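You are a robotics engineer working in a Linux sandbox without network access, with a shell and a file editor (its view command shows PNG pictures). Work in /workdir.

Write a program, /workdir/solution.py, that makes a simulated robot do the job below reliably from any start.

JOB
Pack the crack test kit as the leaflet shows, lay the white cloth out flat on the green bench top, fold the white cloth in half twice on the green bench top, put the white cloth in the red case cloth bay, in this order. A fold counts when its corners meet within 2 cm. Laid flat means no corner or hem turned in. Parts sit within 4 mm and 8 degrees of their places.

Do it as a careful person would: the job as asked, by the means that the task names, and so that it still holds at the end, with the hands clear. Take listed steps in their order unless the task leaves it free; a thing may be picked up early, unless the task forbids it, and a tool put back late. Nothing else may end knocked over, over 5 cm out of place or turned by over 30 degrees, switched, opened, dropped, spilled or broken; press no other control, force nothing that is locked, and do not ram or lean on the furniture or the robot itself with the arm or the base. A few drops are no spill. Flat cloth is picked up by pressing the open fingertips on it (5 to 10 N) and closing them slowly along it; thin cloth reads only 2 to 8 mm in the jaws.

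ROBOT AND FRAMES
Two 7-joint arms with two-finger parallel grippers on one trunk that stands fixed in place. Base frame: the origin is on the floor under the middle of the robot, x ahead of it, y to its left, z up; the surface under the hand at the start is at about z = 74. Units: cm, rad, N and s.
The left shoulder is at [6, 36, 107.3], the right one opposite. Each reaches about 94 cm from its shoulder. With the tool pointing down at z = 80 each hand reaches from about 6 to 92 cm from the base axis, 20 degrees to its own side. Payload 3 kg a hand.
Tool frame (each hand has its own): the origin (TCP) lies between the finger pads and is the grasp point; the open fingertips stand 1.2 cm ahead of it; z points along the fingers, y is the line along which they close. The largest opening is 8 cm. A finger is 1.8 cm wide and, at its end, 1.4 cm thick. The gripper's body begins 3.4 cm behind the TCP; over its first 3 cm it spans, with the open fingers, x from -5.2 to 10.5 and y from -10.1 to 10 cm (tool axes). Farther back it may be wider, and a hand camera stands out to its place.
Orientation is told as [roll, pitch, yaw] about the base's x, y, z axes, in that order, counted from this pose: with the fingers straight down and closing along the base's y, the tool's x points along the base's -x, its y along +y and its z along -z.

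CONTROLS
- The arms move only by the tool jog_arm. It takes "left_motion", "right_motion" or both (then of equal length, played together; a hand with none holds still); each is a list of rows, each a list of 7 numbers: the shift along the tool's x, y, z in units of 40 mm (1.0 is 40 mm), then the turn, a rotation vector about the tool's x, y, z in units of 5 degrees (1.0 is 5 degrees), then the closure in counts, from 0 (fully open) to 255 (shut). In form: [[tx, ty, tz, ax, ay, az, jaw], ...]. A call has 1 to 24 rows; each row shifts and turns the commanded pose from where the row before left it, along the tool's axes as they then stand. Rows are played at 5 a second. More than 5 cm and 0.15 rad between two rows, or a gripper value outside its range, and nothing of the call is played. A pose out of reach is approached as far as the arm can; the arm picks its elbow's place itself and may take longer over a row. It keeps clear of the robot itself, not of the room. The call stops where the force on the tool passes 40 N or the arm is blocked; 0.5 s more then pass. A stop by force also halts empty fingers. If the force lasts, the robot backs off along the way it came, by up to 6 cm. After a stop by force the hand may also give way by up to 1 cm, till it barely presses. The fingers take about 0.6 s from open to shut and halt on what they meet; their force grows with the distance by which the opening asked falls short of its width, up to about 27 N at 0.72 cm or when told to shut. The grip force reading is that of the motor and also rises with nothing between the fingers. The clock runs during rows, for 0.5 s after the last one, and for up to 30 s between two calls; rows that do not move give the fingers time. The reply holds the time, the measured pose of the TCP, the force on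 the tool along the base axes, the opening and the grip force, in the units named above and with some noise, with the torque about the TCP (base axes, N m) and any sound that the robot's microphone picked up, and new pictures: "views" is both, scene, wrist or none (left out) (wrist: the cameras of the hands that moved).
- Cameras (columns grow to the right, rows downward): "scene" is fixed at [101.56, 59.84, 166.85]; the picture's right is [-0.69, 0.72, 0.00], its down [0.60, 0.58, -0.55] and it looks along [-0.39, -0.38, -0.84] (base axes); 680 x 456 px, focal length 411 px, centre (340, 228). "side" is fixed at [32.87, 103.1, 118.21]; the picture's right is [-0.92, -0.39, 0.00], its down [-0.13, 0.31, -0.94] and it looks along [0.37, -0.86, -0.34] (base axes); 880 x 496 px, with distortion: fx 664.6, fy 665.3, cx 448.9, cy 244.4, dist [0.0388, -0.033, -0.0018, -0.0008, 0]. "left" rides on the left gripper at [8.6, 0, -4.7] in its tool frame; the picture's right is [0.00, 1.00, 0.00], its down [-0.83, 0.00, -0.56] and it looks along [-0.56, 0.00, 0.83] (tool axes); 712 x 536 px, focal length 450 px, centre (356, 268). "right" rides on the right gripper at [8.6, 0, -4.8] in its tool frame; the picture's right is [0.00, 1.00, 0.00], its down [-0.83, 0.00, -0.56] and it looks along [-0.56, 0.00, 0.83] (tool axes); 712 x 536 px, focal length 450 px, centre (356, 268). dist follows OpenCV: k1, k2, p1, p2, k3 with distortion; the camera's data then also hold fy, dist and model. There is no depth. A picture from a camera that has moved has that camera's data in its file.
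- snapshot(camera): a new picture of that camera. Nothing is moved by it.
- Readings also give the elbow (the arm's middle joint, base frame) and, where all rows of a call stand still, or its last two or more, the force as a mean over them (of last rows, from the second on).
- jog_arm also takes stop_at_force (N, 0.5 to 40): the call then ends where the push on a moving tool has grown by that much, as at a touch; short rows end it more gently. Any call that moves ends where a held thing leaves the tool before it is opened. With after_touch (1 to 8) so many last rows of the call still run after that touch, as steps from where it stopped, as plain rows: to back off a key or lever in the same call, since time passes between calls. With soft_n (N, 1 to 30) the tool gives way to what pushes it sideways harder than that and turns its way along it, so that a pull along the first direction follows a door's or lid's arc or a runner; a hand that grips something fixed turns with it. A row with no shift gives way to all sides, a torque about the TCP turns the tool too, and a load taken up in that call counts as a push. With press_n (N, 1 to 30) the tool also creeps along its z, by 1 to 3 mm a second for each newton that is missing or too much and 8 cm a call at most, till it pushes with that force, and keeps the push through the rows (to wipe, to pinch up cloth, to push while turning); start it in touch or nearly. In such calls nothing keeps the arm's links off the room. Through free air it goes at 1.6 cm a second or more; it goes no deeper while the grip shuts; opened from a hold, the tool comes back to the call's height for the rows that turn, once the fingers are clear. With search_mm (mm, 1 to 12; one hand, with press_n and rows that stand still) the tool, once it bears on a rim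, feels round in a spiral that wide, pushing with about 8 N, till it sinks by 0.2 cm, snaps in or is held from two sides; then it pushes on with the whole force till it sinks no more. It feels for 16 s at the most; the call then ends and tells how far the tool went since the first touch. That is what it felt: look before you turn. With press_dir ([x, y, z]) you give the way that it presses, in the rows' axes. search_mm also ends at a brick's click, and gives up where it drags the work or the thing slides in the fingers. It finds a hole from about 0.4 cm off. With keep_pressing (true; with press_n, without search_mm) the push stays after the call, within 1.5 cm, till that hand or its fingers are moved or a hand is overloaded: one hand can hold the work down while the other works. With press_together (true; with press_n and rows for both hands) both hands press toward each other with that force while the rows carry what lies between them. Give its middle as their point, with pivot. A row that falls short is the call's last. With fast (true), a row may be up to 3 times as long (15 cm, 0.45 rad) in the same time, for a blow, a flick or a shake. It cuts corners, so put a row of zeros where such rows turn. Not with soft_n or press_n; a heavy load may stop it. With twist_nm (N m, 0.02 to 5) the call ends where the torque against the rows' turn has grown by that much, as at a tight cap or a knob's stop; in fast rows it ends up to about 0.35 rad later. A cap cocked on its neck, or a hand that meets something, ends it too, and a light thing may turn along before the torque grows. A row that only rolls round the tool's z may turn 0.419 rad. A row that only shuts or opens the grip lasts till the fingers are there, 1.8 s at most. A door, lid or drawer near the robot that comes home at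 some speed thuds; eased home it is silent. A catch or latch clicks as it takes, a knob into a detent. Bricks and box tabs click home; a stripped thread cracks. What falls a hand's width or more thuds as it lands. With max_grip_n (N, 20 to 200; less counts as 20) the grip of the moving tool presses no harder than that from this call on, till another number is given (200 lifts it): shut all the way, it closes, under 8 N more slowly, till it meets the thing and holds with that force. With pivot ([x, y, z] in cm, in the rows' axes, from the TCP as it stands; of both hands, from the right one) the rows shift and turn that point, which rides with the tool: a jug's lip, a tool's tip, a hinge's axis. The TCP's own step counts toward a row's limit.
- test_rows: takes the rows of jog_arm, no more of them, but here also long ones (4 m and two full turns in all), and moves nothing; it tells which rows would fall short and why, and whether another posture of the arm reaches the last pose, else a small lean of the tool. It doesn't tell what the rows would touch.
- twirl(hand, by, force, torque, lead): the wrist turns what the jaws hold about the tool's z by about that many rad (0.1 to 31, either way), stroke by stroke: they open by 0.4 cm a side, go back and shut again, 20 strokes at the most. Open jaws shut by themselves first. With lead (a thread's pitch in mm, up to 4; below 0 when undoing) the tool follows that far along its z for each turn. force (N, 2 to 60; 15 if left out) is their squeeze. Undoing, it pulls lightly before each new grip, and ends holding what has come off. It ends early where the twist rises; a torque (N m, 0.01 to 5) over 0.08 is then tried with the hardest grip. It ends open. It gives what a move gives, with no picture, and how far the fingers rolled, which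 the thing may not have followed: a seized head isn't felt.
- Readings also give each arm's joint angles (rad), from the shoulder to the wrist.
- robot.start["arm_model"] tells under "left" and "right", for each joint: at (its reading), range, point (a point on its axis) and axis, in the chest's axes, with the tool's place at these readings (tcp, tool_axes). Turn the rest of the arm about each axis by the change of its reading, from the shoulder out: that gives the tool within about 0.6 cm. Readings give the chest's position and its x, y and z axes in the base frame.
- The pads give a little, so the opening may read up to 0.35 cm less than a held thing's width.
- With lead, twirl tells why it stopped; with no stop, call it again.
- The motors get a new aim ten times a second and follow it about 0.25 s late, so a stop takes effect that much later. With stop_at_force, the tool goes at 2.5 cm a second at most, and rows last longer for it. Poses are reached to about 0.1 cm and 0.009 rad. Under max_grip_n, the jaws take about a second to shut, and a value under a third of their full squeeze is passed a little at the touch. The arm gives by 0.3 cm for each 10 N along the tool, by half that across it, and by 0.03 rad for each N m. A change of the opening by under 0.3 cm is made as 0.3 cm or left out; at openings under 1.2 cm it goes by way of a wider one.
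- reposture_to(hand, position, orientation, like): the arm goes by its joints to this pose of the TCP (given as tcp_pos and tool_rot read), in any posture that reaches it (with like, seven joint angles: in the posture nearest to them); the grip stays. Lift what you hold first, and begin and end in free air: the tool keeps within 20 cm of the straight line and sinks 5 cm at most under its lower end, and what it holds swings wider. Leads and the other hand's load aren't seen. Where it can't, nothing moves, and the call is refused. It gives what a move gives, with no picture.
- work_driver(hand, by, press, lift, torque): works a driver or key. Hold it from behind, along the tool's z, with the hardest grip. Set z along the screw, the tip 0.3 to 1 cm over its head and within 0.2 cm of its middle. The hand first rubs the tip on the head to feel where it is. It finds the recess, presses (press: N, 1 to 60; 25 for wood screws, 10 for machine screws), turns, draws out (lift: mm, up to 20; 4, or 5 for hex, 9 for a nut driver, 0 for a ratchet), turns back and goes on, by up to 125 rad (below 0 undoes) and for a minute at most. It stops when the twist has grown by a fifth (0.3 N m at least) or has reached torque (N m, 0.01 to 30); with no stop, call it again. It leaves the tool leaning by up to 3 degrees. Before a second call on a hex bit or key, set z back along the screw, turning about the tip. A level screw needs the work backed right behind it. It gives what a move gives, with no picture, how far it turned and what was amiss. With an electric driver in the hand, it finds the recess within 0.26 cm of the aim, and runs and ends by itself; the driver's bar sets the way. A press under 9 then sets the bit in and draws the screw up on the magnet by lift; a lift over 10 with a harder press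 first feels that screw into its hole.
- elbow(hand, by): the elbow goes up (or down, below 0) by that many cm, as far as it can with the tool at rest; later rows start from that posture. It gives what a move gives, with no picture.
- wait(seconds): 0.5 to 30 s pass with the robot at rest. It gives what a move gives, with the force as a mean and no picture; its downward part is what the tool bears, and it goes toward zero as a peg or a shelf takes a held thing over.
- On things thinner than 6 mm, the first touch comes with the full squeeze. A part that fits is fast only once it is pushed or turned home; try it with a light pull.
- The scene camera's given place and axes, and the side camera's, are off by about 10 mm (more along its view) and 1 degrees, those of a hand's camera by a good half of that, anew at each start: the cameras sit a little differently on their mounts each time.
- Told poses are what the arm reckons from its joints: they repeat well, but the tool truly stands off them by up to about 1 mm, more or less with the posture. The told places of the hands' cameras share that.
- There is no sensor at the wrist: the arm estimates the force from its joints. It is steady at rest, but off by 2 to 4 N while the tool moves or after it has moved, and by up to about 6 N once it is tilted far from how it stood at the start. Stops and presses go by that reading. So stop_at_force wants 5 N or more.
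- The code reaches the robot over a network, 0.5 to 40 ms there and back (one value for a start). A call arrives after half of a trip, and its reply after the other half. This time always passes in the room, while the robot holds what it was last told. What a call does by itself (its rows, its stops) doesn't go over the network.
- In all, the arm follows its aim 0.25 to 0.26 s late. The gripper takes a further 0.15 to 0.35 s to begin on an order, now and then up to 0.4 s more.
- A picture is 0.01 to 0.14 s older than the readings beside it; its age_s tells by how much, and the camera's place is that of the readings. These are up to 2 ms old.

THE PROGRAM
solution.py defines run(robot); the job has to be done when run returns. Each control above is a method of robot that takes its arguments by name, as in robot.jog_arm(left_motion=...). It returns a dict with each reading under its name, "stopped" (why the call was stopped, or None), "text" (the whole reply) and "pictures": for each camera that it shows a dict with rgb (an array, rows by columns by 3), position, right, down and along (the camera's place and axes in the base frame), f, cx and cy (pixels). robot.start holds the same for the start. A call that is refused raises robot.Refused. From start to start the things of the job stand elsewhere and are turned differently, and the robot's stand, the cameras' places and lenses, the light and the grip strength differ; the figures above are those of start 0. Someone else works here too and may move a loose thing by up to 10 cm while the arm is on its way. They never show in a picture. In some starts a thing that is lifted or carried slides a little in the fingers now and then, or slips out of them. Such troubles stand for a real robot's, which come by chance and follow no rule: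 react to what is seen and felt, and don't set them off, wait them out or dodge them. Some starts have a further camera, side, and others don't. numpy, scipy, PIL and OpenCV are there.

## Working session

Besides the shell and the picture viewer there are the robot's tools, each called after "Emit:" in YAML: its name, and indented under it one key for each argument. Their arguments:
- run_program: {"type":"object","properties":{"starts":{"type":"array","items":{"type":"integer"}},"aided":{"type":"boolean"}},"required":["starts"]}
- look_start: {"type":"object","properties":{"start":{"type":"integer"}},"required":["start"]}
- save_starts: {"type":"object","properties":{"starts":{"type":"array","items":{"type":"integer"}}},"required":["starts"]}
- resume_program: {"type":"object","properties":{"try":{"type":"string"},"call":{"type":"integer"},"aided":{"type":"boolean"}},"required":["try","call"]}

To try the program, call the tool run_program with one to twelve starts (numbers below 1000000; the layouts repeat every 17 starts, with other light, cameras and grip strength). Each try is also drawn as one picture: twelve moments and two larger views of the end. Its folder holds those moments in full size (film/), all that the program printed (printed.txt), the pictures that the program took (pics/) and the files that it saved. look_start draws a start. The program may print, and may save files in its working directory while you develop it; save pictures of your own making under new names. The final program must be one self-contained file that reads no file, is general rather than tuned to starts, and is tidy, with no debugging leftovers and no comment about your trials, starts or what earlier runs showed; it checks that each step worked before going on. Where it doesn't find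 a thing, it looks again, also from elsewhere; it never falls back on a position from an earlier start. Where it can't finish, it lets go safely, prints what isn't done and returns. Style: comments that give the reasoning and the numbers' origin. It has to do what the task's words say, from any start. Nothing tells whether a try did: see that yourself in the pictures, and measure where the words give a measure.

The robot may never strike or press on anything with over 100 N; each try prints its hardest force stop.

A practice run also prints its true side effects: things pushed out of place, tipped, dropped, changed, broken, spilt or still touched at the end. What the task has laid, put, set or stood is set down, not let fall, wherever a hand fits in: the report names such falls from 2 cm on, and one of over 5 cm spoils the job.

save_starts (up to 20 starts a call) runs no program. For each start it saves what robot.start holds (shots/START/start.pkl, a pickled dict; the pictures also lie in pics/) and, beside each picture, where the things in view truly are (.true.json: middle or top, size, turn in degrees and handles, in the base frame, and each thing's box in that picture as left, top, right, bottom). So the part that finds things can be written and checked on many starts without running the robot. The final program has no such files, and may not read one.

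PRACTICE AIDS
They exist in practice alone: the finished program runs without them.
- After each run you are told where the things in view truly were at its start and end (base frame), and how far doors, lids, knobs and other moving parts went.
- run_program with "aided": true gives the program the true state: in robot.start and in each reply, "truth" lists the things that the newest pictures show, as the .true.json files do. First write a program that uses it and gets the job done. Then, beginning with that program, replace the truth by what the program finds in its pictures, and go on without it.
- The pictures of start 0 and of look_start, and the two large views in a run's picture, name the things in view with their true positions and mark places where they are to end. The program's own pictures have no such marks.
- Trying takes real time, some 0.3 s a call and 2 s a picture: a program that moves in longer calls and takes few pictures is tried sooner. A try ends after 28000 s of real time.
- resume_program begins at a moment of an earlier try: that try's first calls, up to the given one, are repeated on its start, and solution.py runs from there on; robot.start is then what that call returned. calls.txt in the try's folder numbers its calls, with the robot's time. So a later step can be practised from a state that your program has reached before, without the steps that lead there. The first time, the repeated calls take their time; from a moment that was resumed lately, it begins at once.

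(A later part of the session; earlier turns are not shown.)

```bash
cd /workdir; mkdir -p tools view; cat > tools/mont.py <<'E'
import sys, cv2, numpy as np
def mont(files, cols, out, scale=1.0, labels=None):
    ims=[cv2.imread(f) if isinstance(f,str) else f for f in files]
    ims=[cv2.resize(i,None,fx=scale,fy=scale,interpolation=cv2.INTER_AREA if scale<1 else cv2.INTER_CUBIC) for i in ims]
    h=max(i.shape[0] for i in ims); w=max(i.shape[1] for i in ims)
    rows=(len(ims)+cols-1)//cols
    M=np.zeros((rows*h,cols*w,3),np.uint8)
    for k,i in enumerate(ims):
        r,c=divmod(k,cols); M[r*h:r*h+i.shape[0],c*w:c*w+i.shape[1]]=i
        l=labels[k] if labels else (files[k][-28:] if isinstance(files[k],str) else str(k))
        cv2.putText(M,l,(c*w+3,r*h+14),0,0.45,(0,0,0),3);cv2.putText(M,l,(c*w+3,r*h+14),0,0.45,(0,255,255),1)
    cv2.imwrite(out,M)
if __name__=='__main__':
    mont(sys.argv[4:],int(sys.argv[2]),sys.argv[1],float(sys.argv[3]))
E
python3 tools/mont.py view/a.png 3 0.95 $(for i in 0 1 2 3 4 5 6 7 8; do echo shots/$i/pics/000_scene.png; done)
python3 tools/mont.py view/b.png 3 0.95 $(for i in 9 10 11 12 13 14 15 16; do echo shots/$i/pics/000_scene.png; done)
python3 - <<'E'
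import json,pickle
for s in range(17):
    d=pickle.load(open(f'shots/{s}/start.pkl','rb'))
    T={}
    for c in ['scene','left','right','side']:
        for t in json.load(open(f'shots/{s}/pics/000_{c}.true.json'))['things']: T[t['name']]=t
    print('==',s,d['left_tcp_pos'],d['right_tcp_pos'],d['left_tool_rot'],d['chest position'],d['pictures']['scene']['position'],round(d['pictures']['scene']['f']),d['pictures']['left']['f'],d['pictures']['left']['rgb'].shape)
    for n,t in T.items():
        print('  ',n,{k:v for k,v in t.items() if k not in('name','box','tilt','foot_top_z')})
E
```

```text
== 0 [51.84, 25.98, 103.5] [54.54, -23.27, 101.38] [0.0, -0.001, 0.0] [0.02, -0.01, 107.3] [101.56  59.84 166.85] 411 450.5 (536, 712, 3)
   blue cleaner can {'centre': [62.3, -3.9, 81.5], 'size': [5.2, 5.2, 15.0], 'yaw': 177.0}
   red dye can {'centre': [53.9, 6.2, 81.5], 'size': [5.2, 5.2, 15.0], 'yaw': 50.0}
   white developer can {'centre': [69.1, 4.5, 81.5], 'size': [5.2, 5.2, 15.0], 'yaw': 162.0}
   inspection torch {'centre': [83.4, 5.4, 79.6], 'size': [3.2, 3.2, 11.2], 'yaw': -112.0}
   stand magnifier {'centre': [79.1, 14.3, 76.3], 'size': [3.7, 3.7, 4.6], 'yaw': 12.0}
   brass block brush {'centre': [61.7, 12.3, 76.0], 'size': [2.6, 8.0, 4.0], 'yaw': 2.0}
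   white cloth {'centre': [64.5, -20.3, 74.6], 'corners': [[82.1, -2.6, 74.1], [48.0, -15.8, 74.7], [50.5, -39.0, 75.4], [83.3, -13.5, 74.7]], 'top_z': 76.4, 'own_corners': [[53.1, -20.0, 74.2], [47.1, -36.6, 74.1], [78.0, -23.4, 74.1], [82.1, -2.6, 74.1]], 'lies_open': 0.54}
   green bench top {'top': [70.5, 5.0, 74.0], 'size': [138.0, 61.0], 'yaw': -90.0}
   red case cloth bay {'top': [55.9, 38.8, 74.4], 'size': [22.5, 23.0], 'yaw': -90.0}
   red case {'centre': [60.5, 35.0, 76.4], 'size': [31.0, 33.0, 4.8], 'yaw': -90.0}
== 1 [59.03, 16.58, 107.86] [54.54, -35.74, 106.92] [0.002, -0.004, 0.002] [-0.01, -0.0, 107.29] [ 20.7   75.51 149.28] 569 450.5 (536, 712, 3)
   blue cleaner can {'centre': [44.2, 1.9, 81.5], 'size': [5.2, 5.2, 15.0], 'yaw': -177.0}
   red dye can {'centre': [59.7, -5.0, 81.5], 'size': [5.2, 5.2, 15.0], 'yaw': -22.0}
   white developer can {'centre': [68.3, -8.5, 81.5], 'size': [5.2, 5.2, 15.0], 'yaw': -19.0}
   inspection torch {'centre': [53.0, -16.0, 79.6], 'size': [3.2, 3.2, 11.2], 'yaw': 59.0}
   stand magnifier {'centre': [66.2, 4.3, 76.3], 'size': [3.7, 3.7, 4.6], 'yaw': -122.0}
   brass block brush {'centre': [40.2, -16.1, 76.0], 'size': [2.6, 8.0, 4.0], 'yaw': -31.0}
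   white cloth {'centre': [55.8, -35.0, 74.6], 'corners': [[77.8, -23.0, 74.1], [41.3, -25.9, 74.7], [37.1, -48.9, 75.4], [75.8, -33.8, 74.7]], 'top_z': 76.4, 'own_corners': [[45.0, -31.4, 74.2], [34.5, -45.6, 74.1], [67.9, -41.7, 74.1], [77.8, -23.0, 74.1]], 'lies_open': 0.54}
   green bench top {'top': [65.5, -5.0, 74.0], 'size': [138.0, 61.0], 'yaw': -90.0}
   red case cloth bay {'top': [50.9, 28.8, 74.4], 'size': [22.5, 23.0], 'yaw': -90.0}
   red case {'centre': [55.5, 25.0, 76.4], 'size': [31.0, 33.0, 4.8], 'yaw': -90.0}
   test kit leaflet {'centre': [84.6, 33.9, 87.3], 'size': [42.0, 19.3, 26.5], 'yaw': -90.0}
== 2 [56.73, 27.07, 107.28] [53.27, -28.84, 100.35] [0.0, 0.002, -0.003] [0.01, -0.01, 107.3] [ 98.48 -48.46 158.93] 573 450.5 (536, 712, 3)
   blue cleaner can {'centre': [62.7, -0.9, 81.5], 'size': [5.2, 5.2, 15.0], 'yaw': 39.0}
   red dye can {'centre': [53.6, 5.8, 81.5], 'size': [5.2, 5.2, 15.0], 'yaw': -50.0}
   white developer can {'centre': [44.2, 0.7, 81.5], 'size': [5.2, 5.2, 15.0], 'yaw': -156.0}
   inspection torch {'centre': [71.4, 9.2, 79.6], 'size': [3.2, 3.2, 11.2], 'yaw': 99.0}
   stand magnifier {'centre': [55.2, -7.4, 76.3], 'size': [3.7, 3.7, 4.6], 'yaw': -77.0}
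   brass block brush {'centre': [42.8, -10.8, 76.0], 'size': [2.6, 8.0, 4.0], 'yaw': -20.0}
   white cloth {'centre': [60.1, -25.0, 74.6], 'corners': [[80.2, -10.2, 74.1], [44.5, -18.0, 74.7], [43.4, -41.2, 75.4], [79.8, -21.1, 74.7]], 'top_z': 76.4, 'own_corners': [[48.9, -22.8, 74.2], [40.4, -38.3, 74.1], [73.2, -30.1, 74.1], [80.2, -10.2, 74.1]], 'lies_open': 0.54}
   green bench top {'top': [65.5, 0.0, 74.0], 'size': [138.0, 61.0], 'yaw': -90.0}
   red case cloth bay {'top': [50.9, 33.8, 74.4], 'size': [22.5, 23.0], 'yaw': -90.0}
   red case {'centre': [55.5, 30.0, 76.4], 'size': [31.0, 33.0, 4.8], 'yaw': -90.0}
   test kit leaflet {'centre': [86.1, 32.7, 87.3], 'size': [42.0, 19.3, 26.5], 'yaw': -89.0}
== 3 [52.09, 8.84, 98.87] [43.91, -27.74, 106.96] [0.0, 0.0, 0.0] [-0.0, -0.01, 107.3] [ 83.57 -63.95 160.71] 561 450.5 (536, 712, 3)
   blue cleaner can {'centre': [37.2, -11.1, 81.5], 'size': [5.2, 5.2, 15.0], 'yaw': 73.0}
   red dye can {'centre': [57.2, -3.4, 81.5], 'size': [5.2, 5.2, 15.0], 'yaw': 30.0}
   white developer can {'centre': [56.6, -12.1, 81.5], 'size': [5.2, 5.2, 15.0], 'yaw': -7.0}
   inspection torch {'centre': [71.7, -6.1, 79.6], 'size': [3.2, 3.2, 11.2], 'yaw': 84.0}
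   stand magnifier {'centre': [49.1, -3.9, 76.3], 'size': [3.7, 3.7, 4.6], 'yaw': -22.0}
   brass block brush {'centre': [43.0, -17.3, 76.0], 'size': [2.6, 8.0, 4.0], 'yaw': -88.0}
   white cloth {'centre': [51.9, -35.9, 74.6], 'corners': [[71.9, -21.0, 74.1], [36.2, -29.0, 74.8], [35.3, -52.3, 75.4], [71.5, -32.0, 74.7]], 'top_z': 76.5, 'own_corners': [[40.6, -33.9, 74.2], [32.3, -49.5, 74.1], [64.8, -41.0, 74.1], [71.9, -21.0, 74.1]], 'lies_open': 0.54}
   green bench top {'top': [60.5, -10.0, 74.0], 'size': [138.0, 61.0], 'yaw': -90.0}
   red case cloth bay {'top': [45.9, 23.8, 74.4], 'size': [22.5, 23.0], 'yaw': -90.0}
   red case {'centre': [50.5, 20.0, 76.4], 'size': [31.0, 33.0, 4.8], 'yaw': -90.0}
   test kit leaflet {'centre': [79.0, 28.4, 87.3], 'size': [42.0, 19.3, 26.5], 'yaw': -90.0}
== 4 [54.48, 24.67, 106.42] [53.45, -22.98, 103.7] [0.0, 0.0, 0.0] [0.02, -0.02, 107.3] [ 97.53 -33.08 169.05] 516 450.5 (536, 712, 3)
   blue cleaner can {'centre': [42.8, -0.1, 81.5], 'size': [5.2, 5.2, 15.0], 'yaw': 172.0}
   red dye can {'centre': [51.5, 7.1, 81.5], 'size': [5.2, 5.2, 15.0], 'yaw': 2.0}
   white developer can {'centre': [62.9, 5.4, 81.5], 'size': [5.2, 5.2, 15.0], 'yaw': 22.0}
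   inspection torch {'centre': [75.2, 5.0, 79.6], 'size': [3.2, 3.2, 11.2], 'yaw': -5.0}
   stand magnifier {'centre': [64.2, -1.6, 76.3], 'size': [3.7, 3.7, 4.6], 'yaw': -1.0}
   brass block brush {'centre': [52.8, -4.5, 76.0], 'size': [2.6, 8.0, 4.0], 'yaw': -30.0}
   white cloth {'centre': [62.6, -30.4, 74.6], 'corners': [[84.5, -18.4, 74.1], [48.0, -21.2, 74.7], [43.8, -44.2, 75.4], [82.6, -29.2, 74.7]], 'top_z': 76.4, 'own_corners': [[51.7, -26.7, 74.2], [41.2, -40.9, 74.1], [74.6, -37.3, 74.1], [84.5, -18.4, 74.1]], 'lies_open': 0.54}
   green bench top {'top': [65.5, 0.0, 74.0], 'size': [138.0, 61.0], 'yaw': -90.0}
   red case cloth bay {'top': [50.9, 33.8, 74.4], 'size': [22.5, 23.0], 'yaw': -90.0}
   red case {'centre': [55.5, 30.0, 76.4], 'size': [31.0, 33.0, 4.8], 'yaw': -90.0}
   test kit leaflet {'centre': [86.5, 30.5, 87.3], 'size': [42.0, 19.3, 26.5], 'yaw': -93.0}
== 5 [50.07, 29.14, 100.19] [57.96, -20.51, 100.42] [0.0, 0.0, 0.0] [0.01, 0.0, 107.3] [101.59  49.56 158.44] 459 450.5 (536, 712, 3)
   blue cleaner can {'centre': [61.9, 8.2, 81.5], 'size': [5.2, 5.2, 15.0], 'yaw': 164.0}
   red dye can {'centre': [66.8, -1.0, 81.5], 'size': [5.2, 5.2, 15.0], 'yaw': 25.0}
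   white developer can {'centre': [44.6, 1.7, 81.5], 'size': [5.2, 5.2, 15.0], 'yaw': 43.0}
   inspection torch {'centre': [54.7, 10.8, 79.6], 'size': [3.2, 3.2, 11.2], 'yaw': -81.0}
   stand magnifier {'centre': [38.5, 15.0, 76.3], 'size': [3.7, 3.7, 4.6], 'yaw': -17.0}
   brass block brush {'centre': [46.7, 11.2, 76.0], 'size': [2.6, 8.0, 4.0], 'yaw': 71.0}
   white cloth {'centre': [59.8, -27.9, 74.6], 'corners': [[81.5, -15.5, 74.1], [45.2, -19.2, 74.9], [41.3, -42.0, 75.4], [79.8, -26.3, 74.7]], 'top_z': 76.4, 'own_corners': [[48.9, -24.7, 74.2], [38.7, -38.7, 74.1], [72.0, -34.5, 74.1], [81.5, -15.5, 74.1]], 'lies_open': 0.53}
   green bench top {'top': [65.5, 5.0, 74.0], 'size': [138.0, 61.0], 'yaw': -90.0}
   red case cloth bay {'top': [50.9, 38.8, 74.4], 'size': [22.5, 23.0], 'yaw': -90.0}
   red case {'centre': [55.5, 35.0, 76.4], 'size': [31.0, 33.0, 4.8], 'yaw': -90.0}
   test kit leaflet {'centre': [85.0, 34.4, 87.3], 'size': [42.0, 19.3, 26.5], 'yaw': -89.0}
== 6 [59.83, 22.33, 101.23] [64.21, -25.18, 103.99] [0.0, -0.002, 0.002] [0.01, -0.01, 107.29] [  3.57  70.59 146.22] 560 450.5 (536, 712, 3)
   blue cleaner can {'centre': [54.0, 9.9, 81.5], 'size': [5.2, 5.2, 15.0], 'yaw': -49.0}
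   red dye can {'centre': [42.7, 7.0, 81.5], 'size': [5.2, 5.2, 15.0], 'yaw': -95.0}
   white developer can {'centre': [77.5, 7.0, 81.5], 'size': [5.2, 5.2, 15.0], 'yaw': 131.0}
   inspection torch {'centre': [63.5, 9.3, 79.6], 'size': [3.2, 3.2, 11.2], 'yaw': -114.0}
   stand magnifier {'centre': [58.0, 0.5, 76.3], 'size': [3.7, 3.7, 4.6], 'yaw': 123.0}
   brass block brush {'centre': [49.6, -3.9, 76.0], 'size': [2.6, 8.0, 4.0], 'yaw': -47.0}
   white cloth {'centre': [62.0, -27.8, 74.6], 'corners': [[78.2, -8.7, 74.1], [45.2, -24.5, 74.8], [49.5, -47.4, 75.4], [80.2, -19.5, 74.7]], 'top_z': 76.4, 'own_corners': [[50.6, -28.3, 74.2], [45.9, -45.3, 74.1], [75.9, -29.8, 74.1], [78.2, -8.7, 74.1]], 'lies_open': 0.54}
   green bench top {'top': [70.5, 5.0, 74.0], 'size': [138.0, 61.0], 'yaw': -90.0}
   red case cloth bay {'top': [55.9, 38.8, 74.4], 'size': [22.5, 23.0], 'yaw': -90.0}
   red case {'centre': [60.5, 35.0, 76.4], 'size': [31.0, 33.0, 4.8], 'yaw': -90.0}
   test kit leaflet {'centre': [91.6, 41.2, 87.3], 'size': [42.0, 19.3, 26.5], 'yaw': -92.0}
== 7 [59.2, 15.66, 100.69] [55.32, -32.72, 107.36] [0.0, 0.002, -0.002] [0.0, -0.0, 107.29] [101.6  -50.3  159.56] 580 450.5 (536, 712, 3)
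   blue cleaner can {'centre': [54.9, -1.2, 81.5], 'size': [5.2, 5.2, 15.0], 'yaw': 86.0}
   red dye can {'centre': [69.6, -4.2, 81.5], 'size': [5.2, 5.2, 15.0], 'yaw': 13.0}
   white developer can {'centre': [69.9, 4.8, 81.5], 'size': [5.2, 5.2, 15.0], 'yaw': 13.0}
   inspection torch {'centre': [62.4, 0.1, 79.6], 'size': [3.2, 3.2, 11.2], 'yaw': -160.0}
   stand magnifier {'centre': [77.1, -6.0, 76.3], 'size': [3.7, 3.7, 4.6], 'yaw': -165.0}
   brass block brush {'centre': [45.8, 2.7, 76.0], 'size': [2.6, 8.0, 4.0], 'yaw': -33.0}
   white cloth {'centre': [61.4, -36.5, 74.6], 'corners': [[77.2, -17.1, 74.1], [44.5, -33.5, 74.7], [49.3, -56.3, 75.4], [79.5, -27.8, 74.7]], 'top_z': 76.4, 'own_corners': [[50.0, -37.2, 74.2], [45.7, -54.3, 74.1], [75.2, -38.2, 74.1], [77.2, -17.1, 74.1]], 'lies_open': 0.54}
   green bench top {'top': [65.5, -5.0, 74.0], 'size': [138.0, 61.0], 'yaw': -90.0}
   red case cloth bay {'top': [50.9, 28.8, 74.4], 'size': [22.5, 23.0], 'yaw': -90.0}
   red case {'centre': [55.5, 25.0, 76.4], 'size': [31.0, 33.0, 4.8], 'yaw': -90.0}
   test kit leaflet {'centre': [83.9, 32.5, 87.3], 'size': [42.0, 19.3, 26.5], 'yaw': -91.0}
== 8 [49.15, 25.8, 101.75] [50.39, -17.96, 98.69] [0.0, -0.002, -0.002] [-0.01, -0.01, 107.29] [104.97 139.22 184.29] 626 450.5 (536, 712, 3)
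   blue cleaner can {'centre': [53.9, 13.1, 81.5], 'size': [5.2, 5.2, 15.0], 'yaw': 120.0}
   red dye can {'centre': [63.8, 7.8, 81.5], 'size': [5.2, 5.2, 15.0], 'yaw': -47.0}
   white developer can {'centre': [62.3, -0.2, 81.5], 'size': [5.2, 5.2, 15.0], 'yaw': -178.0}
   inspection torch {'centre': [72.0, 5.9, 79.6], 'size': [3.2, 3.2, 11.2], 'yaw': -177.0}
   stand magnifier {'centre': [77.5, -2.4, 76.3], 'size': [3.7, 3.7, 4.6], 'yaw': 78.0}
   brass block brush {'centre': [50.5, 0.2, 76.0], 'size': [2.6, 8.0, 4.0], 'yaw': 30.0}
   white cloth {'centre': [65.1, -22.1, 74.6], 'corners': [[84.5, -6.4, 74.1], [49.2, -15.9, 74.9], [49.2, -39.1, 75.4], [84.6, -17.3, 74.7]], 'top_z': 76.4, 'own_corners': [[53.8, -20.7, 74.2], [46.1, -36.3, 74.1], [78.3, -26.7, 74.1], [84.5, -6.4, 74.1]], 'lies_open': 0.53}
   green bench top {'top': [75.5, 5.0, 74.0], 'size': [138.0, 61.0], 'yaw': -90.0}
   red case cloth bay {'top': [60.9, 38.8, 74.4], 'size': [22.5, 23.0], 'yaw': -90.0}
   red case {'centre': [65.5, 35.0, 76.4], 'size': [31.0, 33.0, 4.8], 'yaw': -90.0}
== 9 [44.21, 26.6, 105.26] [53.53, -17.12, 109.65] [0.0, 0.0, 0.0] [0.0, -0.0, 107.3] [ 97.42 -56.44 151.26] 550 450.5 (536, 712, 3)
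   blue cleaner can {'centre': [61.4, 10.8, 81.5], 'size': [5.2, 5.2, 15.0], 'yaw': 91.0}
   red dye can {'centre': [79.9, 11.9, 81.5], 'size': [5.2, 5.2, 15.0], 'yaw': 121.0}
   white developer can {'centre': [71.2, 11.0, 81.5], 'size': [5.2, 5.2, 15.0], 'yaw': 120.0}
   inspection torch {'centre': [88.5, 1.8, 79.6], 'size': [3.2, 3.2, 11.2], 'yaw': -67.0}
   stand magnifier {'centre': [67.5, 3.4, 76.3], 'size': [3.7, 3.7, 4.6], 'yaw': 27.0}
   brass block brush {'centre': [48.7, 9.9, 76.0], 'size': [2.6, 8.0, 4.0], 'yaw': -102.0}
   white cloth {'centre': [62.0, -27.2, 74.6], 'corners': [[81.2, -11.2, 74.1], [46.0, -21.1, 74.7], [46.3, -44.4, 75.4], [81.4, -22.2, 74.7]], 'top_z': 76.4, 'own_corners': [[50.7, -25.7, 74.2], [43.2, -41.7, 74.1], [75.2, -31.6, 74.1], [81.2, -11.2, 74.1]], 'lies_open': 0.54}
   green bench top {'top': [70.5, 5.0, 74.0], 'size': [138.0, 61.0], 'yaw': -90.0}
   red case cloth bay {'top': [55.9, 38.8, 74.4], 'size': [22.5, 23.0], 'yaw': -90.0}
   red case {'centre': [60.5, 35.0, 76.4], 'size': [31.0, 33.0, 4.8], 'yaw': -90.0}
== 10 [58.81, 18.13, 105.13] [60.74, -33.04, 105.22] [0.0, 0.0, 0.0] [-0.01, -0.01, 107.31] [ 28.34 -70.09 157.2 ] 520 450.5 (536, 712, 3)
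   blue cleaner can {'centre': [46.1, -1.8, 81.5], 'size': [5.2, 5.2, 15.0], 'yaw': 44.0}
   red dye can {'centre': [36.8, -11.2, 81.5], 'size': [5.2, 5.2, 15.0], 'yaw': -18.0}
   white developer can {'centre': [59.7, 1.7, 81.5], 'size': [5.2, 5.2, 15.0], 'yaw': 50.0}
   inspection torch {'centre': [45.9, 5.9, 79.6], 'size': [3.2, 3.2, 11.2], 'yaw': 58.0}
   stand magnifier {'centre': [54.5, -10.5, 76.3], 'size': [3.7, 3.7, 4.6], 'yaw': 14.0}
   brass block brush {'centre': [35.8, 2.9, 76.0], 'size': [2.6, 8.0, 4.0], 'yaw': 47.0}
   white cloth {'centre': [57.4, -35.6, 74.6], 'corners': [[81.2, -28.0, 74.1], [44.9, -23.8, 74.7], [36.4, -45.6, 75.4], [77.2, -38.2, 74.7]], 'top_z': 76.4, 'own_corners': [[47.4, -29.9, 74.2], [34.4, -41.8, 74.1], [68.0, -44.5, 74.1], [81.2, -28.0, 74.1]], 'lies_open': 0.54}
   green bench top {'top': [60.5, -5.0, 74.0], 'size': [138.0, 61.0], 'yaw': -90.0}
   red case cloth bay {'top': [45.9, 28.8, 74.4], 'size': [22.5, 23.0], 'yaw': -90.0}
   red case {'centre': [50.5, 25.0, 76.4], 'size': [31.0, 33.0, 4.8], 'yaw': -90.0}
   test kit leaflet {'centre': [80.9, 36.3, 87.3], 'size': [42.0, 19.3, 26.5], 'yaw': -90.0}
== 11 [55.7, 13.47, 102.32] [45.87, -33.55, 109.38] [0.0, 0.0, -0.002] [-0.01, 0.0, 107.3] [ 99.02  36.26 169.27] 416 450.5 (536, 712, 3)
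   blue cleaner can {'centre': [53.0, -1.3, 81.5], 'size': [5.2, 5.2, 15.0], 'yaw': 112.0}
   red dye can {'centre': [74.9, -15.7, 81.5], 'size': [5.2, 5.2, 15.0], 'yaw': 174.0}
   white developer can {'centre': [67.5, -6.1, 81.5], 'size': [5.2, 5.2, 15.0], 'yaw': 19.0}
   inspection torch {'centre': [44.6, -13.0, 79.6], 'size': [3.2, 3.2, 11.2], 'yaw': 113.0}
   stand magnifier {'centre': [54.1, -12.1, 76.3], 'size': [3.7, 3.7, 4.6], 'yaw': 167.0}
   brass block brush {'centre': [75.2, -3.6, 76.0], 'size': [2.6, 8.0, 4.0], 'yaw': 17.0}
   white cloth {'centre': [65.3, -37.2, 74.6], 'corners': [[86.2, -23.5, 74.1], [50.1, -29.2, 74.9], [47.8, -52.4, 75.5], [85.1, -34.4, 74.7]], 'top_z': 76.4, 'own_corners': [[54.1, -34.5, 74.2], [44.9, -49.4, 74.2], [77.9, -43.1, 74.1], [86.2, -23.5, 74.1]], 'lies_open': 0.54}
   green bench top {'top': [70.5, -10.0, 74.0], 'size': [138.0, 61.0], 'yaw': -90.0}
   red case cloth bay {'top': [55.9, 23.8, 74.4], 'size': [22.5, 23.0], 'yaw': -90.0}
   red case {'centre': [60.5, 20.0, 76.4], 'size': [31.0, 33.0, 4.8], 'yaw': -90.0}
   test kit leaflet {'centre': [91.0, 25.3, 87.3], 'size': [42.0, 19.3, 26.5], 'yaw': -92.0}
== 12 [47.39, 26.52, 105.4] [61.61, -21.09, 99.28] [-0.002, 0.0, 0.002] [-0.02, 0.01, 107.31] [108.67 -28.58 166.71] 553 450.5 (536, 712, 3)
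   blue cleaner can {'centre': [54.0, -1.4, 81.5], 'size': [5.2, 5.2, 15.0], 'yaw': -66.0}
   red dye can {'centre': [54.6, 13.9, 81.5], 'size': [5.2, 5.2, 15.0], 'yaw': -123.0}
   white developer can {'centre': [75.8, 12.4, 81.5], 'size': [5.2, 5.2, 15.0], 'yaw': -15.0}
   inspection torch {'centre': [85.8, 9.1, 79.6], 'size': [3.2, 3.2, 11.2], 'yaw': 121.0}
   stand magnifier {'centre': [64.3, 3.7, 76.3], 'size': [3.7, 3.7, 4.6], 'yaw': -21.0}
   brass block brush {'centre': [55.1, 5.8, 76.0], 'size': [2.6, 8.0, 4.0], 'yaw': 104.0}
   white cloth {'centre': [61.6, -25.0, 74.6], 'corners': [[83.8, -13.5, 74.1], [47.2, -15.6, 74.8], [42.6, -38.5, 75.4], [81.6, -24.3, 74.7]], 'top_z': 76.4, 'own_corners': [[50.8, -21.2, 74.2], [40.0, -35.1, 74.1], [73.5, -32.0, 74.1], [83.8, -13.5, 74.1]], 'lies_open': 0.54}
   green bench top {'top': [70.5, 5.0, 74.0], 'size': [138.0, 61.0], 'yaw': -90.0}
   red case cloth bay {'top': [55.9, 38.8, 74.4], 'size': [22.5, 23.0], 'yaw': -90.0}
   red case {'centre': [60.5, 35.0, 76.4], 'size': [31.0, 33.0, 4.8], 'yaw': -90.0}
== 13 [54.8, 12.16, 100.59] [51.55, -32.12, 106.41] [0.0, 0.0, 0.0] [-0.02, -0.0, 107.31] [  8.24 103.69 157.61] 626 450.5 (536, 712, 3)
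   blue cleaner can {'centre': [36.2, -4.9, 81.5], 'size': [5.2, 5.2, 15.0], 'yaw': -161.0}
   red dye can {'centre': [50.0, -5.0, 81.5], 'size': [5.2, 5.2, 15.0], 'yaw': 68.0}
   white developer can {'centre': [77.5, -0.8, 81.5], 'size': [5.2, 5.2, 15.0], 'yaw': -74.0}
   inspection torch {'centre': [65.8, -2.4, 79.6], 'size': [3.2, 3.2, 11.2], 'yaw': -8.0}
   stand magnifier {'centre': [69.4, -14.0, 76.3], 'size': [3.7, 3.7, 4.6], 'yaw': -15.0}
   brass block brush {'centre': [49.4, -16.4, 76.0], 'size': [2.6, 8.0, 4.0], 'yaw': 116.0}
   white cloth {'centre': [50.4, -37.6, 74.6], 'corners': [[70.1, -22.2, 74.1], [34.6, -31.0, 74.7], [34.3, -54.3, 75.4], [70.0, -33.2, 74.7]], 'top_z': 76.4, 'own_corners': [[39.1, -35.7, 74.2], [31.2, -51.5, 74.1], [63.5, -42.4, 74.1], [70.1, -22.2, 74.1]], 'lies_open': 0.54}
   green bench top {'top': [60.5, -10.0, 74.0], 'size': [138.0, 61.0], 'yaw': -90.0}
   red case cloth bay {'top': [45.9, 23.8, 74.4], 'size': [22.5, 23.0], 'yaw': -90.0}
   red case {'centre': [50.5, 20.0, 76.4], 'size': [31.0, 33.0, 4.8], 'yaw': -90.0}
   test kit leaflet {'centre': [79.3, 27.2, 87.3], 'size': [42.0, 19.3, 26.5], 'yaw': -89.0}
== 14 [49.63, 25.78, 99.19] [48.91, -16.39, 104.14] [0.0, 0.0, 0.0] [0.02, 0.01, 107.3] [ 91.08 -17.56 172.33] 541 450.5 (536, 712, 3)
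   blue cleaner can {'centre': [47.8, 9.8, 81.5], 'size': [5.2, 5.2, 15.0], 'yaw': -33.0}
   red dye can {'centre': [28.6, -4.8, 81.5], 'size': [5.2, 5.2, 15.0], 'yaw': 111.0}
   white developer can {'centre': [57.6, 8.9, 81.5], 'size': [5.2, 5.2, 15.0], 'yaw': 161.0}
   inspection torch {'centre': [46.4, -5.0, 79.6], 'size': [3.2, 3.2, 11.2], 'yaw': -57.0}
   stand magnifier {'centre': [31.2, 6.5, 76.3], 'size': [3.7, 3.7, 4.6], 'yaw': 35.0}
   brass block brush {'centre': [38.3, 2.7, 76.0], 'size': [2.6, 8.0, 4.0], 'yaw': -9.0}
   white cloth {'centre': [51.3, -22.9, 74.6], 'corners': [[70.5, -6.8, 74.1], [35.3, -16.8, 74.9], [35.6, -40.0, 75.4], [70.7, -17.8, 74.7]], 'top_z': 76.4, 'own_corners': [[40.0, -21.6, 74.2], [32.4, -37.3, 74.1], [64.5, -27.2, 74.1], [70.5, -6.8, 74.1]], 'lies_open': 0.54}
   green bench top {'top': [55.5, 5.0, 74.0], 'size': [138.0, 61.0], 'yaw': -90.0}
   red case cloth bay {'top': [40.9, 38.8, 74.4], 'size': [22.5, 23.0], 'yaw': -90.0}
   red case {'centre': [45.5, 35.0, 76.4], 'size': [31.0, 33.0, 4.8], 'yaw': -90.0}
   test kit leaflet {'centre': [74.3, 44.5, 87.3], 'size': [42.0, 19.3, 26.5], 'yaw': -91.0}
== 15 [43.23, 33.44, 105.26] [64.62, -15.64, 103.81] [0.0, 0.0, 0.0] [0.02, 0.0, 107.3] [ 12.42  91.6  144.19] 584 450.5 (536, 712, 3)
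   blue cleaner can {'centre': [51.5, 18.0, 81.5], 'size': [5.2, 5.2, 15.0], 'yaw': -11.0}
   red dye can {'centre': [56.6, 4.2, 81.5], 'size': [5.2, 5.2, 15.0], 'yaw': 56.0}
   white developer can {'centre': [76.7, 16.5, 81.5], 'size': [5.2, 5.2, 15.0], 'yaw': 130.0}
   inspection torch {'centre': [65.5, 19.1, 79.6], 'size': [3.2, 3.2, 11.2], 'yaw': 94.0}
   stand magnifier {'centre': [48.1, 8.2, 76.3], 'size': [3.7, 3.7, 4.6], 'yaw': 114.0}
   brass block brush {'centre': [70.7, 7.7, 76.0], 'size': [2.6, 8.0, 4.0], 'yaw': -67.0}
   white cloth {'centre': [60.2, -17.9, 74.6], 'corners': [[79.7, -2.3, 74.1], [44.3, -11.5, 74.8], [44.2, -34.8, 75.4], [79.6, -13.3, 74.7]], 'top_z': 76.4, 'own_corners': [[48.9, -16.2, 74.2], [41.0, -32.0, 74.1], [73.3, -22.6, 74.1], [79.7, -2.3, 74.1]], 'lies_open': 0.53}
   green bench top {'top': [65.5, 10.0, 74.0], 'size': [138.0, 61.0], 'yaw': -90.0}
   red case cloth bay {'top': [50.9, 43.8, 74.4], 'size': [22.5, 23.0], 'yaw': -90.0}
   red case {'centre': [55.5, 40.0, 76.4], 'size': [31.0, 33.0, 4.8], 'yaw': -90.0}
== 16 [57.76, 23.12, 100.19] [60.02, -23.3, 104.74] [0.0, 0.002, 0.0] [-0.0, 0.01, 107.31] [107.46 -46.3  158.81] 552 450.5 (536, 712, 3)
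   blue cleaner can {'centre': [46.8, -1.9, 81.5], 'size': [5.2, 5.2, 15.0], 'yaw': 161.0}
   red dye can {'centre': [62.2, 6.4, 81.5], 'size': [5.2, 5.2, 15.0], 'yaw': 62.0}
   white developer can {'centre': [79.2, -1.1, 81.5], 'size': [5.2, 5.2, 15.0], 'yaw': -156.0}
   inspection torch {'centre': [54.9, -10.1, 79.6], 'size': [3.2, 3.2, 11.2], 'yaw': 177.0}
   stand magnifier {'centre': [70.6, -8.3, 76.3], 'size': [3.7, 3.7, 4.6], 'yaw': -158.0}
   brass block brush {'centre': [73.1, 8.8, 76.0], 'size': [2.6, 8.0, 4.0], 'yaw': -126.0}
   white cloth {'centre': [63.9, -31.1, 74.6], 'corners': [[84.8, -17.4, 74.1], [48.7, -23.2, 74.7], [46.4, -46.5, 75.4], [83.8, -28.3, 74.7]], 'top_z': 76.4, 'own_corners': [[52.7, -28.3, 74.2], [43.5, -43.4, 74.1], [76.5, -37.0, 74.1], [84.8, -17.4, 74.1]], 'lies_open': 0.54}
   green bench top {'top': [70.5, 0.0, 74.0], 'size': [138.0, 61.0], 'yaw': -90.0}
   red case cloth bay {'top': [55.9, 33.8, 74.4], 'size': [22.5, 23.0], 'yaw': -90.0}
   red case {'centre': [60.5, 30.0, 76.4], 'size': [31.0, 33.0, 4.8], 'yaw': -90.0}
   test kit leaflet {'centre': [91.0, 38.6, 87.3], 'size': [42.0, 19.3, 26.5], 'yaw': -89.0}
```

View /workdir/view/a.png

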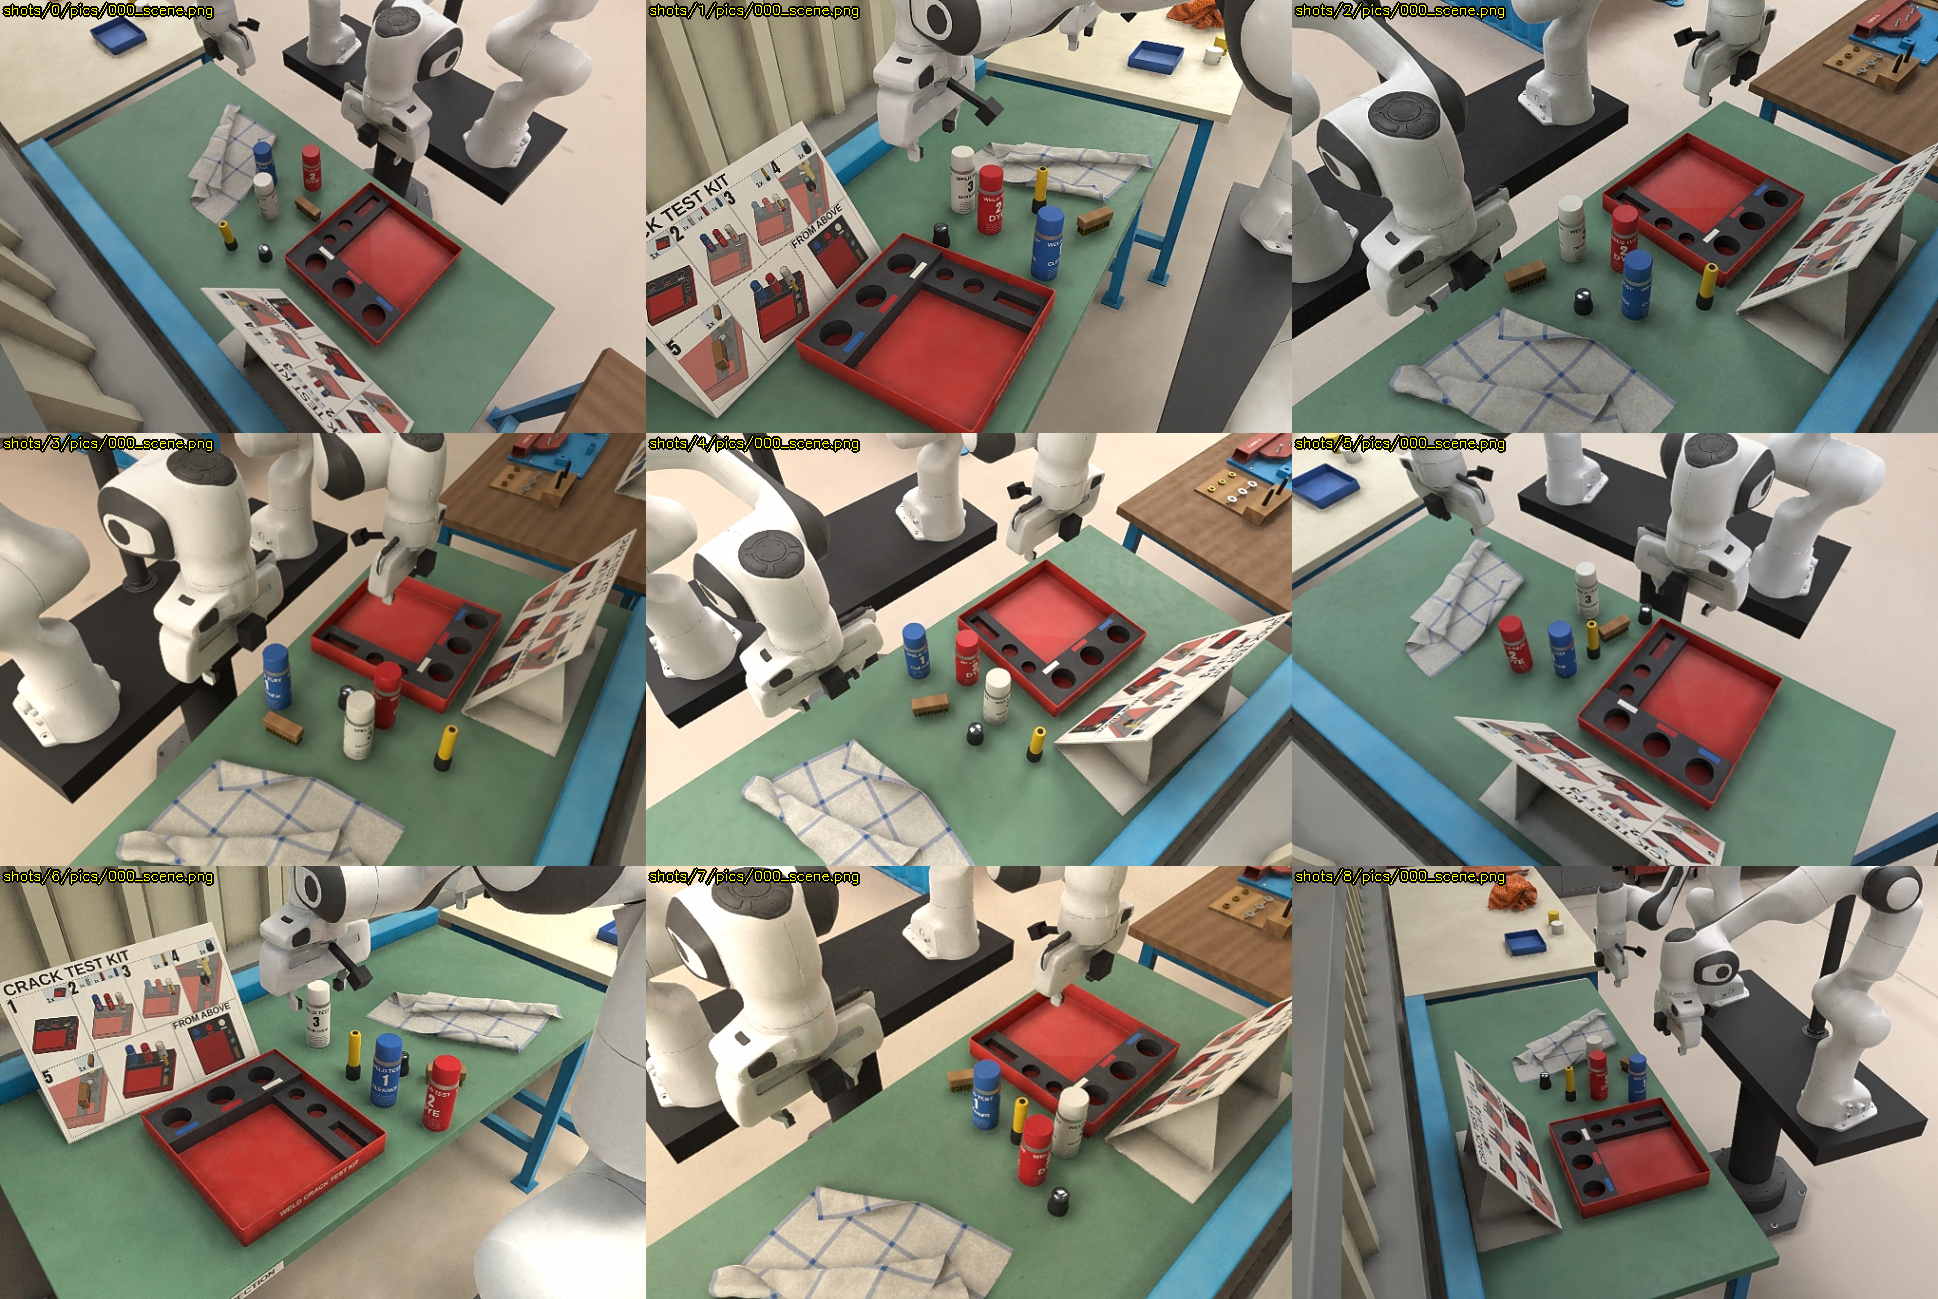

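View /workdir/view/b.png

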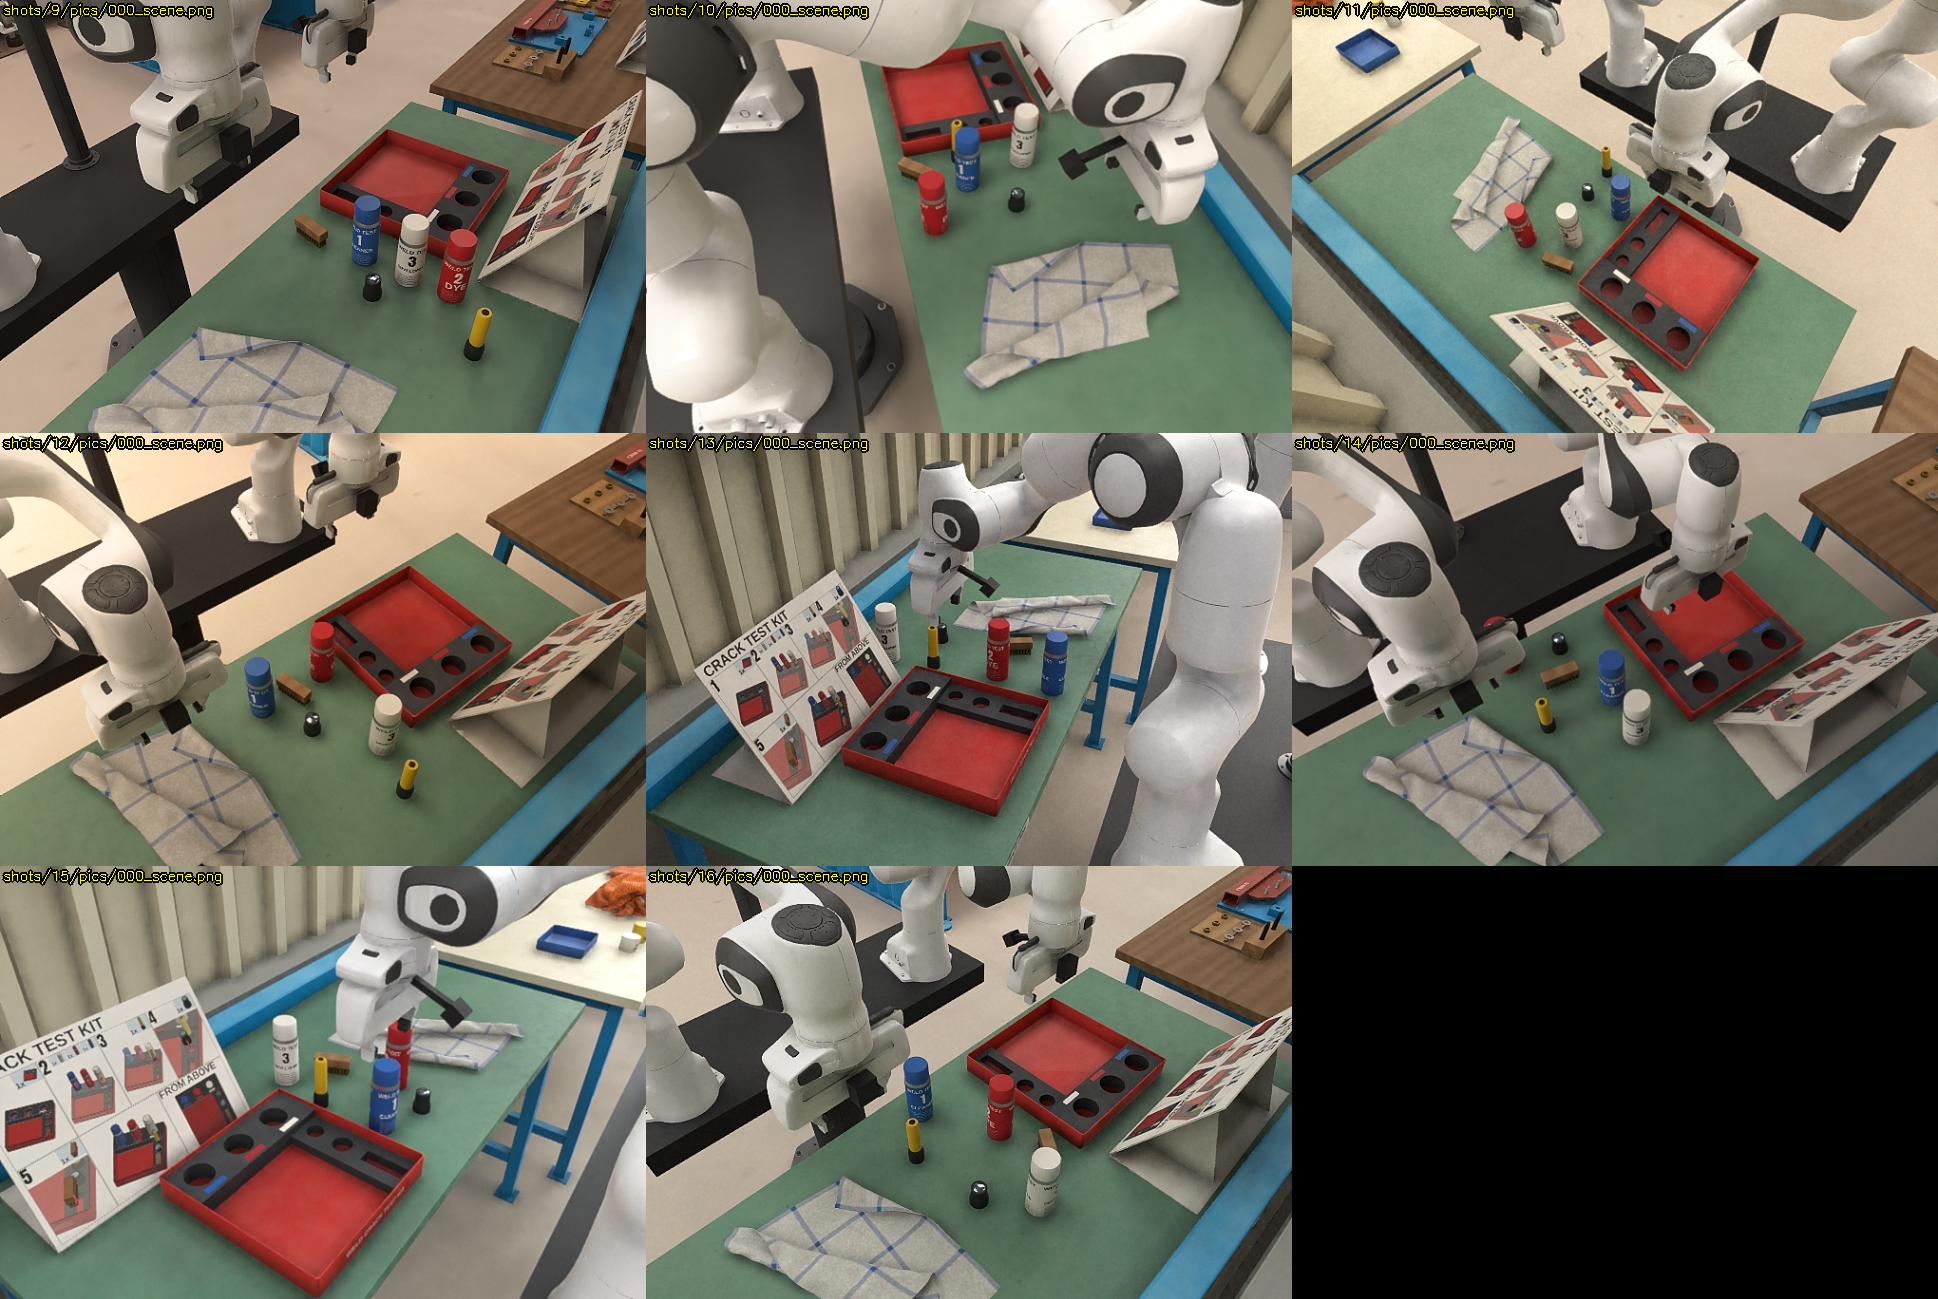

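```bash
cd /workdir; mkdir -p dev; cat > dev/base.py <<'E'
import math
import numpy as np
import cv2
from scipy.spatial.transform import Rotation as Rot

R0 = np.diag([-1.0, 1.0, -1.0])

def rpy(roll=0.0, pitch=0.0, yaw=0.0):
    return Rot.from_euler('xyz', [roll, pitch, yaw]).as_matrix() @ R0

def counts(width):
    return float(np.clip(255 * (1 - width / 8.0), 0, 255))

class Arms:
    def __init__(s, robot):
        s.r = robot
        s.last = robot.start
        s.jaw = {h: counts(s.last[h + '_width']) if s.last[h+'_width']<7.9 else 0 for h in ('left', 'right')}
        for h in s.jaw:
            if s.last[h+'_grip_force']>3: s.jaw[h]=255
    def pose(s, h):
        return np.array(s.last[h + '_tcp_pos'], float), rpy(*s.last[h + '_tool_rot'])
    def rows(s, h, path, step=4.0, turn=0.13):
        p, R = s.pose(h)
        out = []
        for w in path:
            q = np.array(w[0], float); Q = R if len(w) < 2 or w[1] is None else w[1]
            jaw = s.jaw[h] if len(w) < 3 else w[2]
            rv = Rot.from_matrix(R.T @ Q).as_rotvec()
            n = max(1, math.ceil(np.linalg.norm(q - p) / step), math.ceil(np.linalg.norm(rv) / turn))
            d = (q - p) / n
            for i in range(n):
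                out.append([*(R.T @ d / 4), *(np.degrees(rv / n) / 5), jaw])
                R = R @ Rot.from_rotvec(rv / n).as_matrix()
            p = q; s.jaw[h] = jaw
        return [[float(v) for v in r] for r in out]
    def go(s, h, path, step=4.0, turn=0.13, views=None, **kw):
        rows = s.rows(h, path, step, turn)
        for i in range(0, len(rows), 24):
            k = dict(kw)
            if views and i + 24 >= len(rows): k['views'] = views
            s.last = s.r.jog_arm(**{h + '_motion': rows[i:i + 24]}, **k)
            if s.last['stopped']:
                print('stopped', s.last['stopped']); break
        return s.last
E
cat dev/base.py > solution.py; cat >> solution.py <<'E'

def run(robot):
    A = Arms(robot)
    def show(tag):
        l=A.last; print(tag, l['t'], l['left_tcp_pos'], l['left_tool_rot'], l['right_tcp_pos'], l['right_tool_rot'], l['stopped'])
    A.go('left', [([62, 33, 108], rpy(0, -0.4, 0))], views='wrist'); show('leaf'); print(A.last['text'])
    A.go('left', [([68, 42, 102], rpy(0, -0.4, 0))], views='wrist'); show('leaf')
    A.go('left', [([68, 24, 102], rpy(0, -0.4, 0))], views='wrist'); show('leaf')
    A.go('left', [([68, 33, 92], rpy(0, -0.4, 0))], views='wrist'); show('leaf')
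    A.go('left', [([55, 30, 110], rpy(0, 0.59, 0))], views='wrist'); show('case')
    A.go('left', [([55, 5, 115], rpy(0, 0.59, 0))], views='wrist'); show('parts')
    A.go('left', [([50, 30, 110], rpy(0, 0, 0))]); show('back')
    A.go('right', [([60, -26, 110], rpy(0, 0.59, 0))], views='wrist'); show('cloth')
    A.go('right', [([45, -26, 110], rpy(0, 0, 0))], views='wrist'); show('cloth')
    A.go('right', [([45, -45, 85], rpy(0, 0, 0.8))], views='wrist'); show('cloth')
    A.go('right', [([80, -50, 85], rpy(0, 0, 2.0))], views='wrist'); show('cloth')
    print(robot.snapshot(camera='right').keys())
    print(robot.test_rows(right_motion=[[-3,0,0,0,0,0,0],[0,-10,0,0,0,0,0]]))
E
```

```text
(no output)
```

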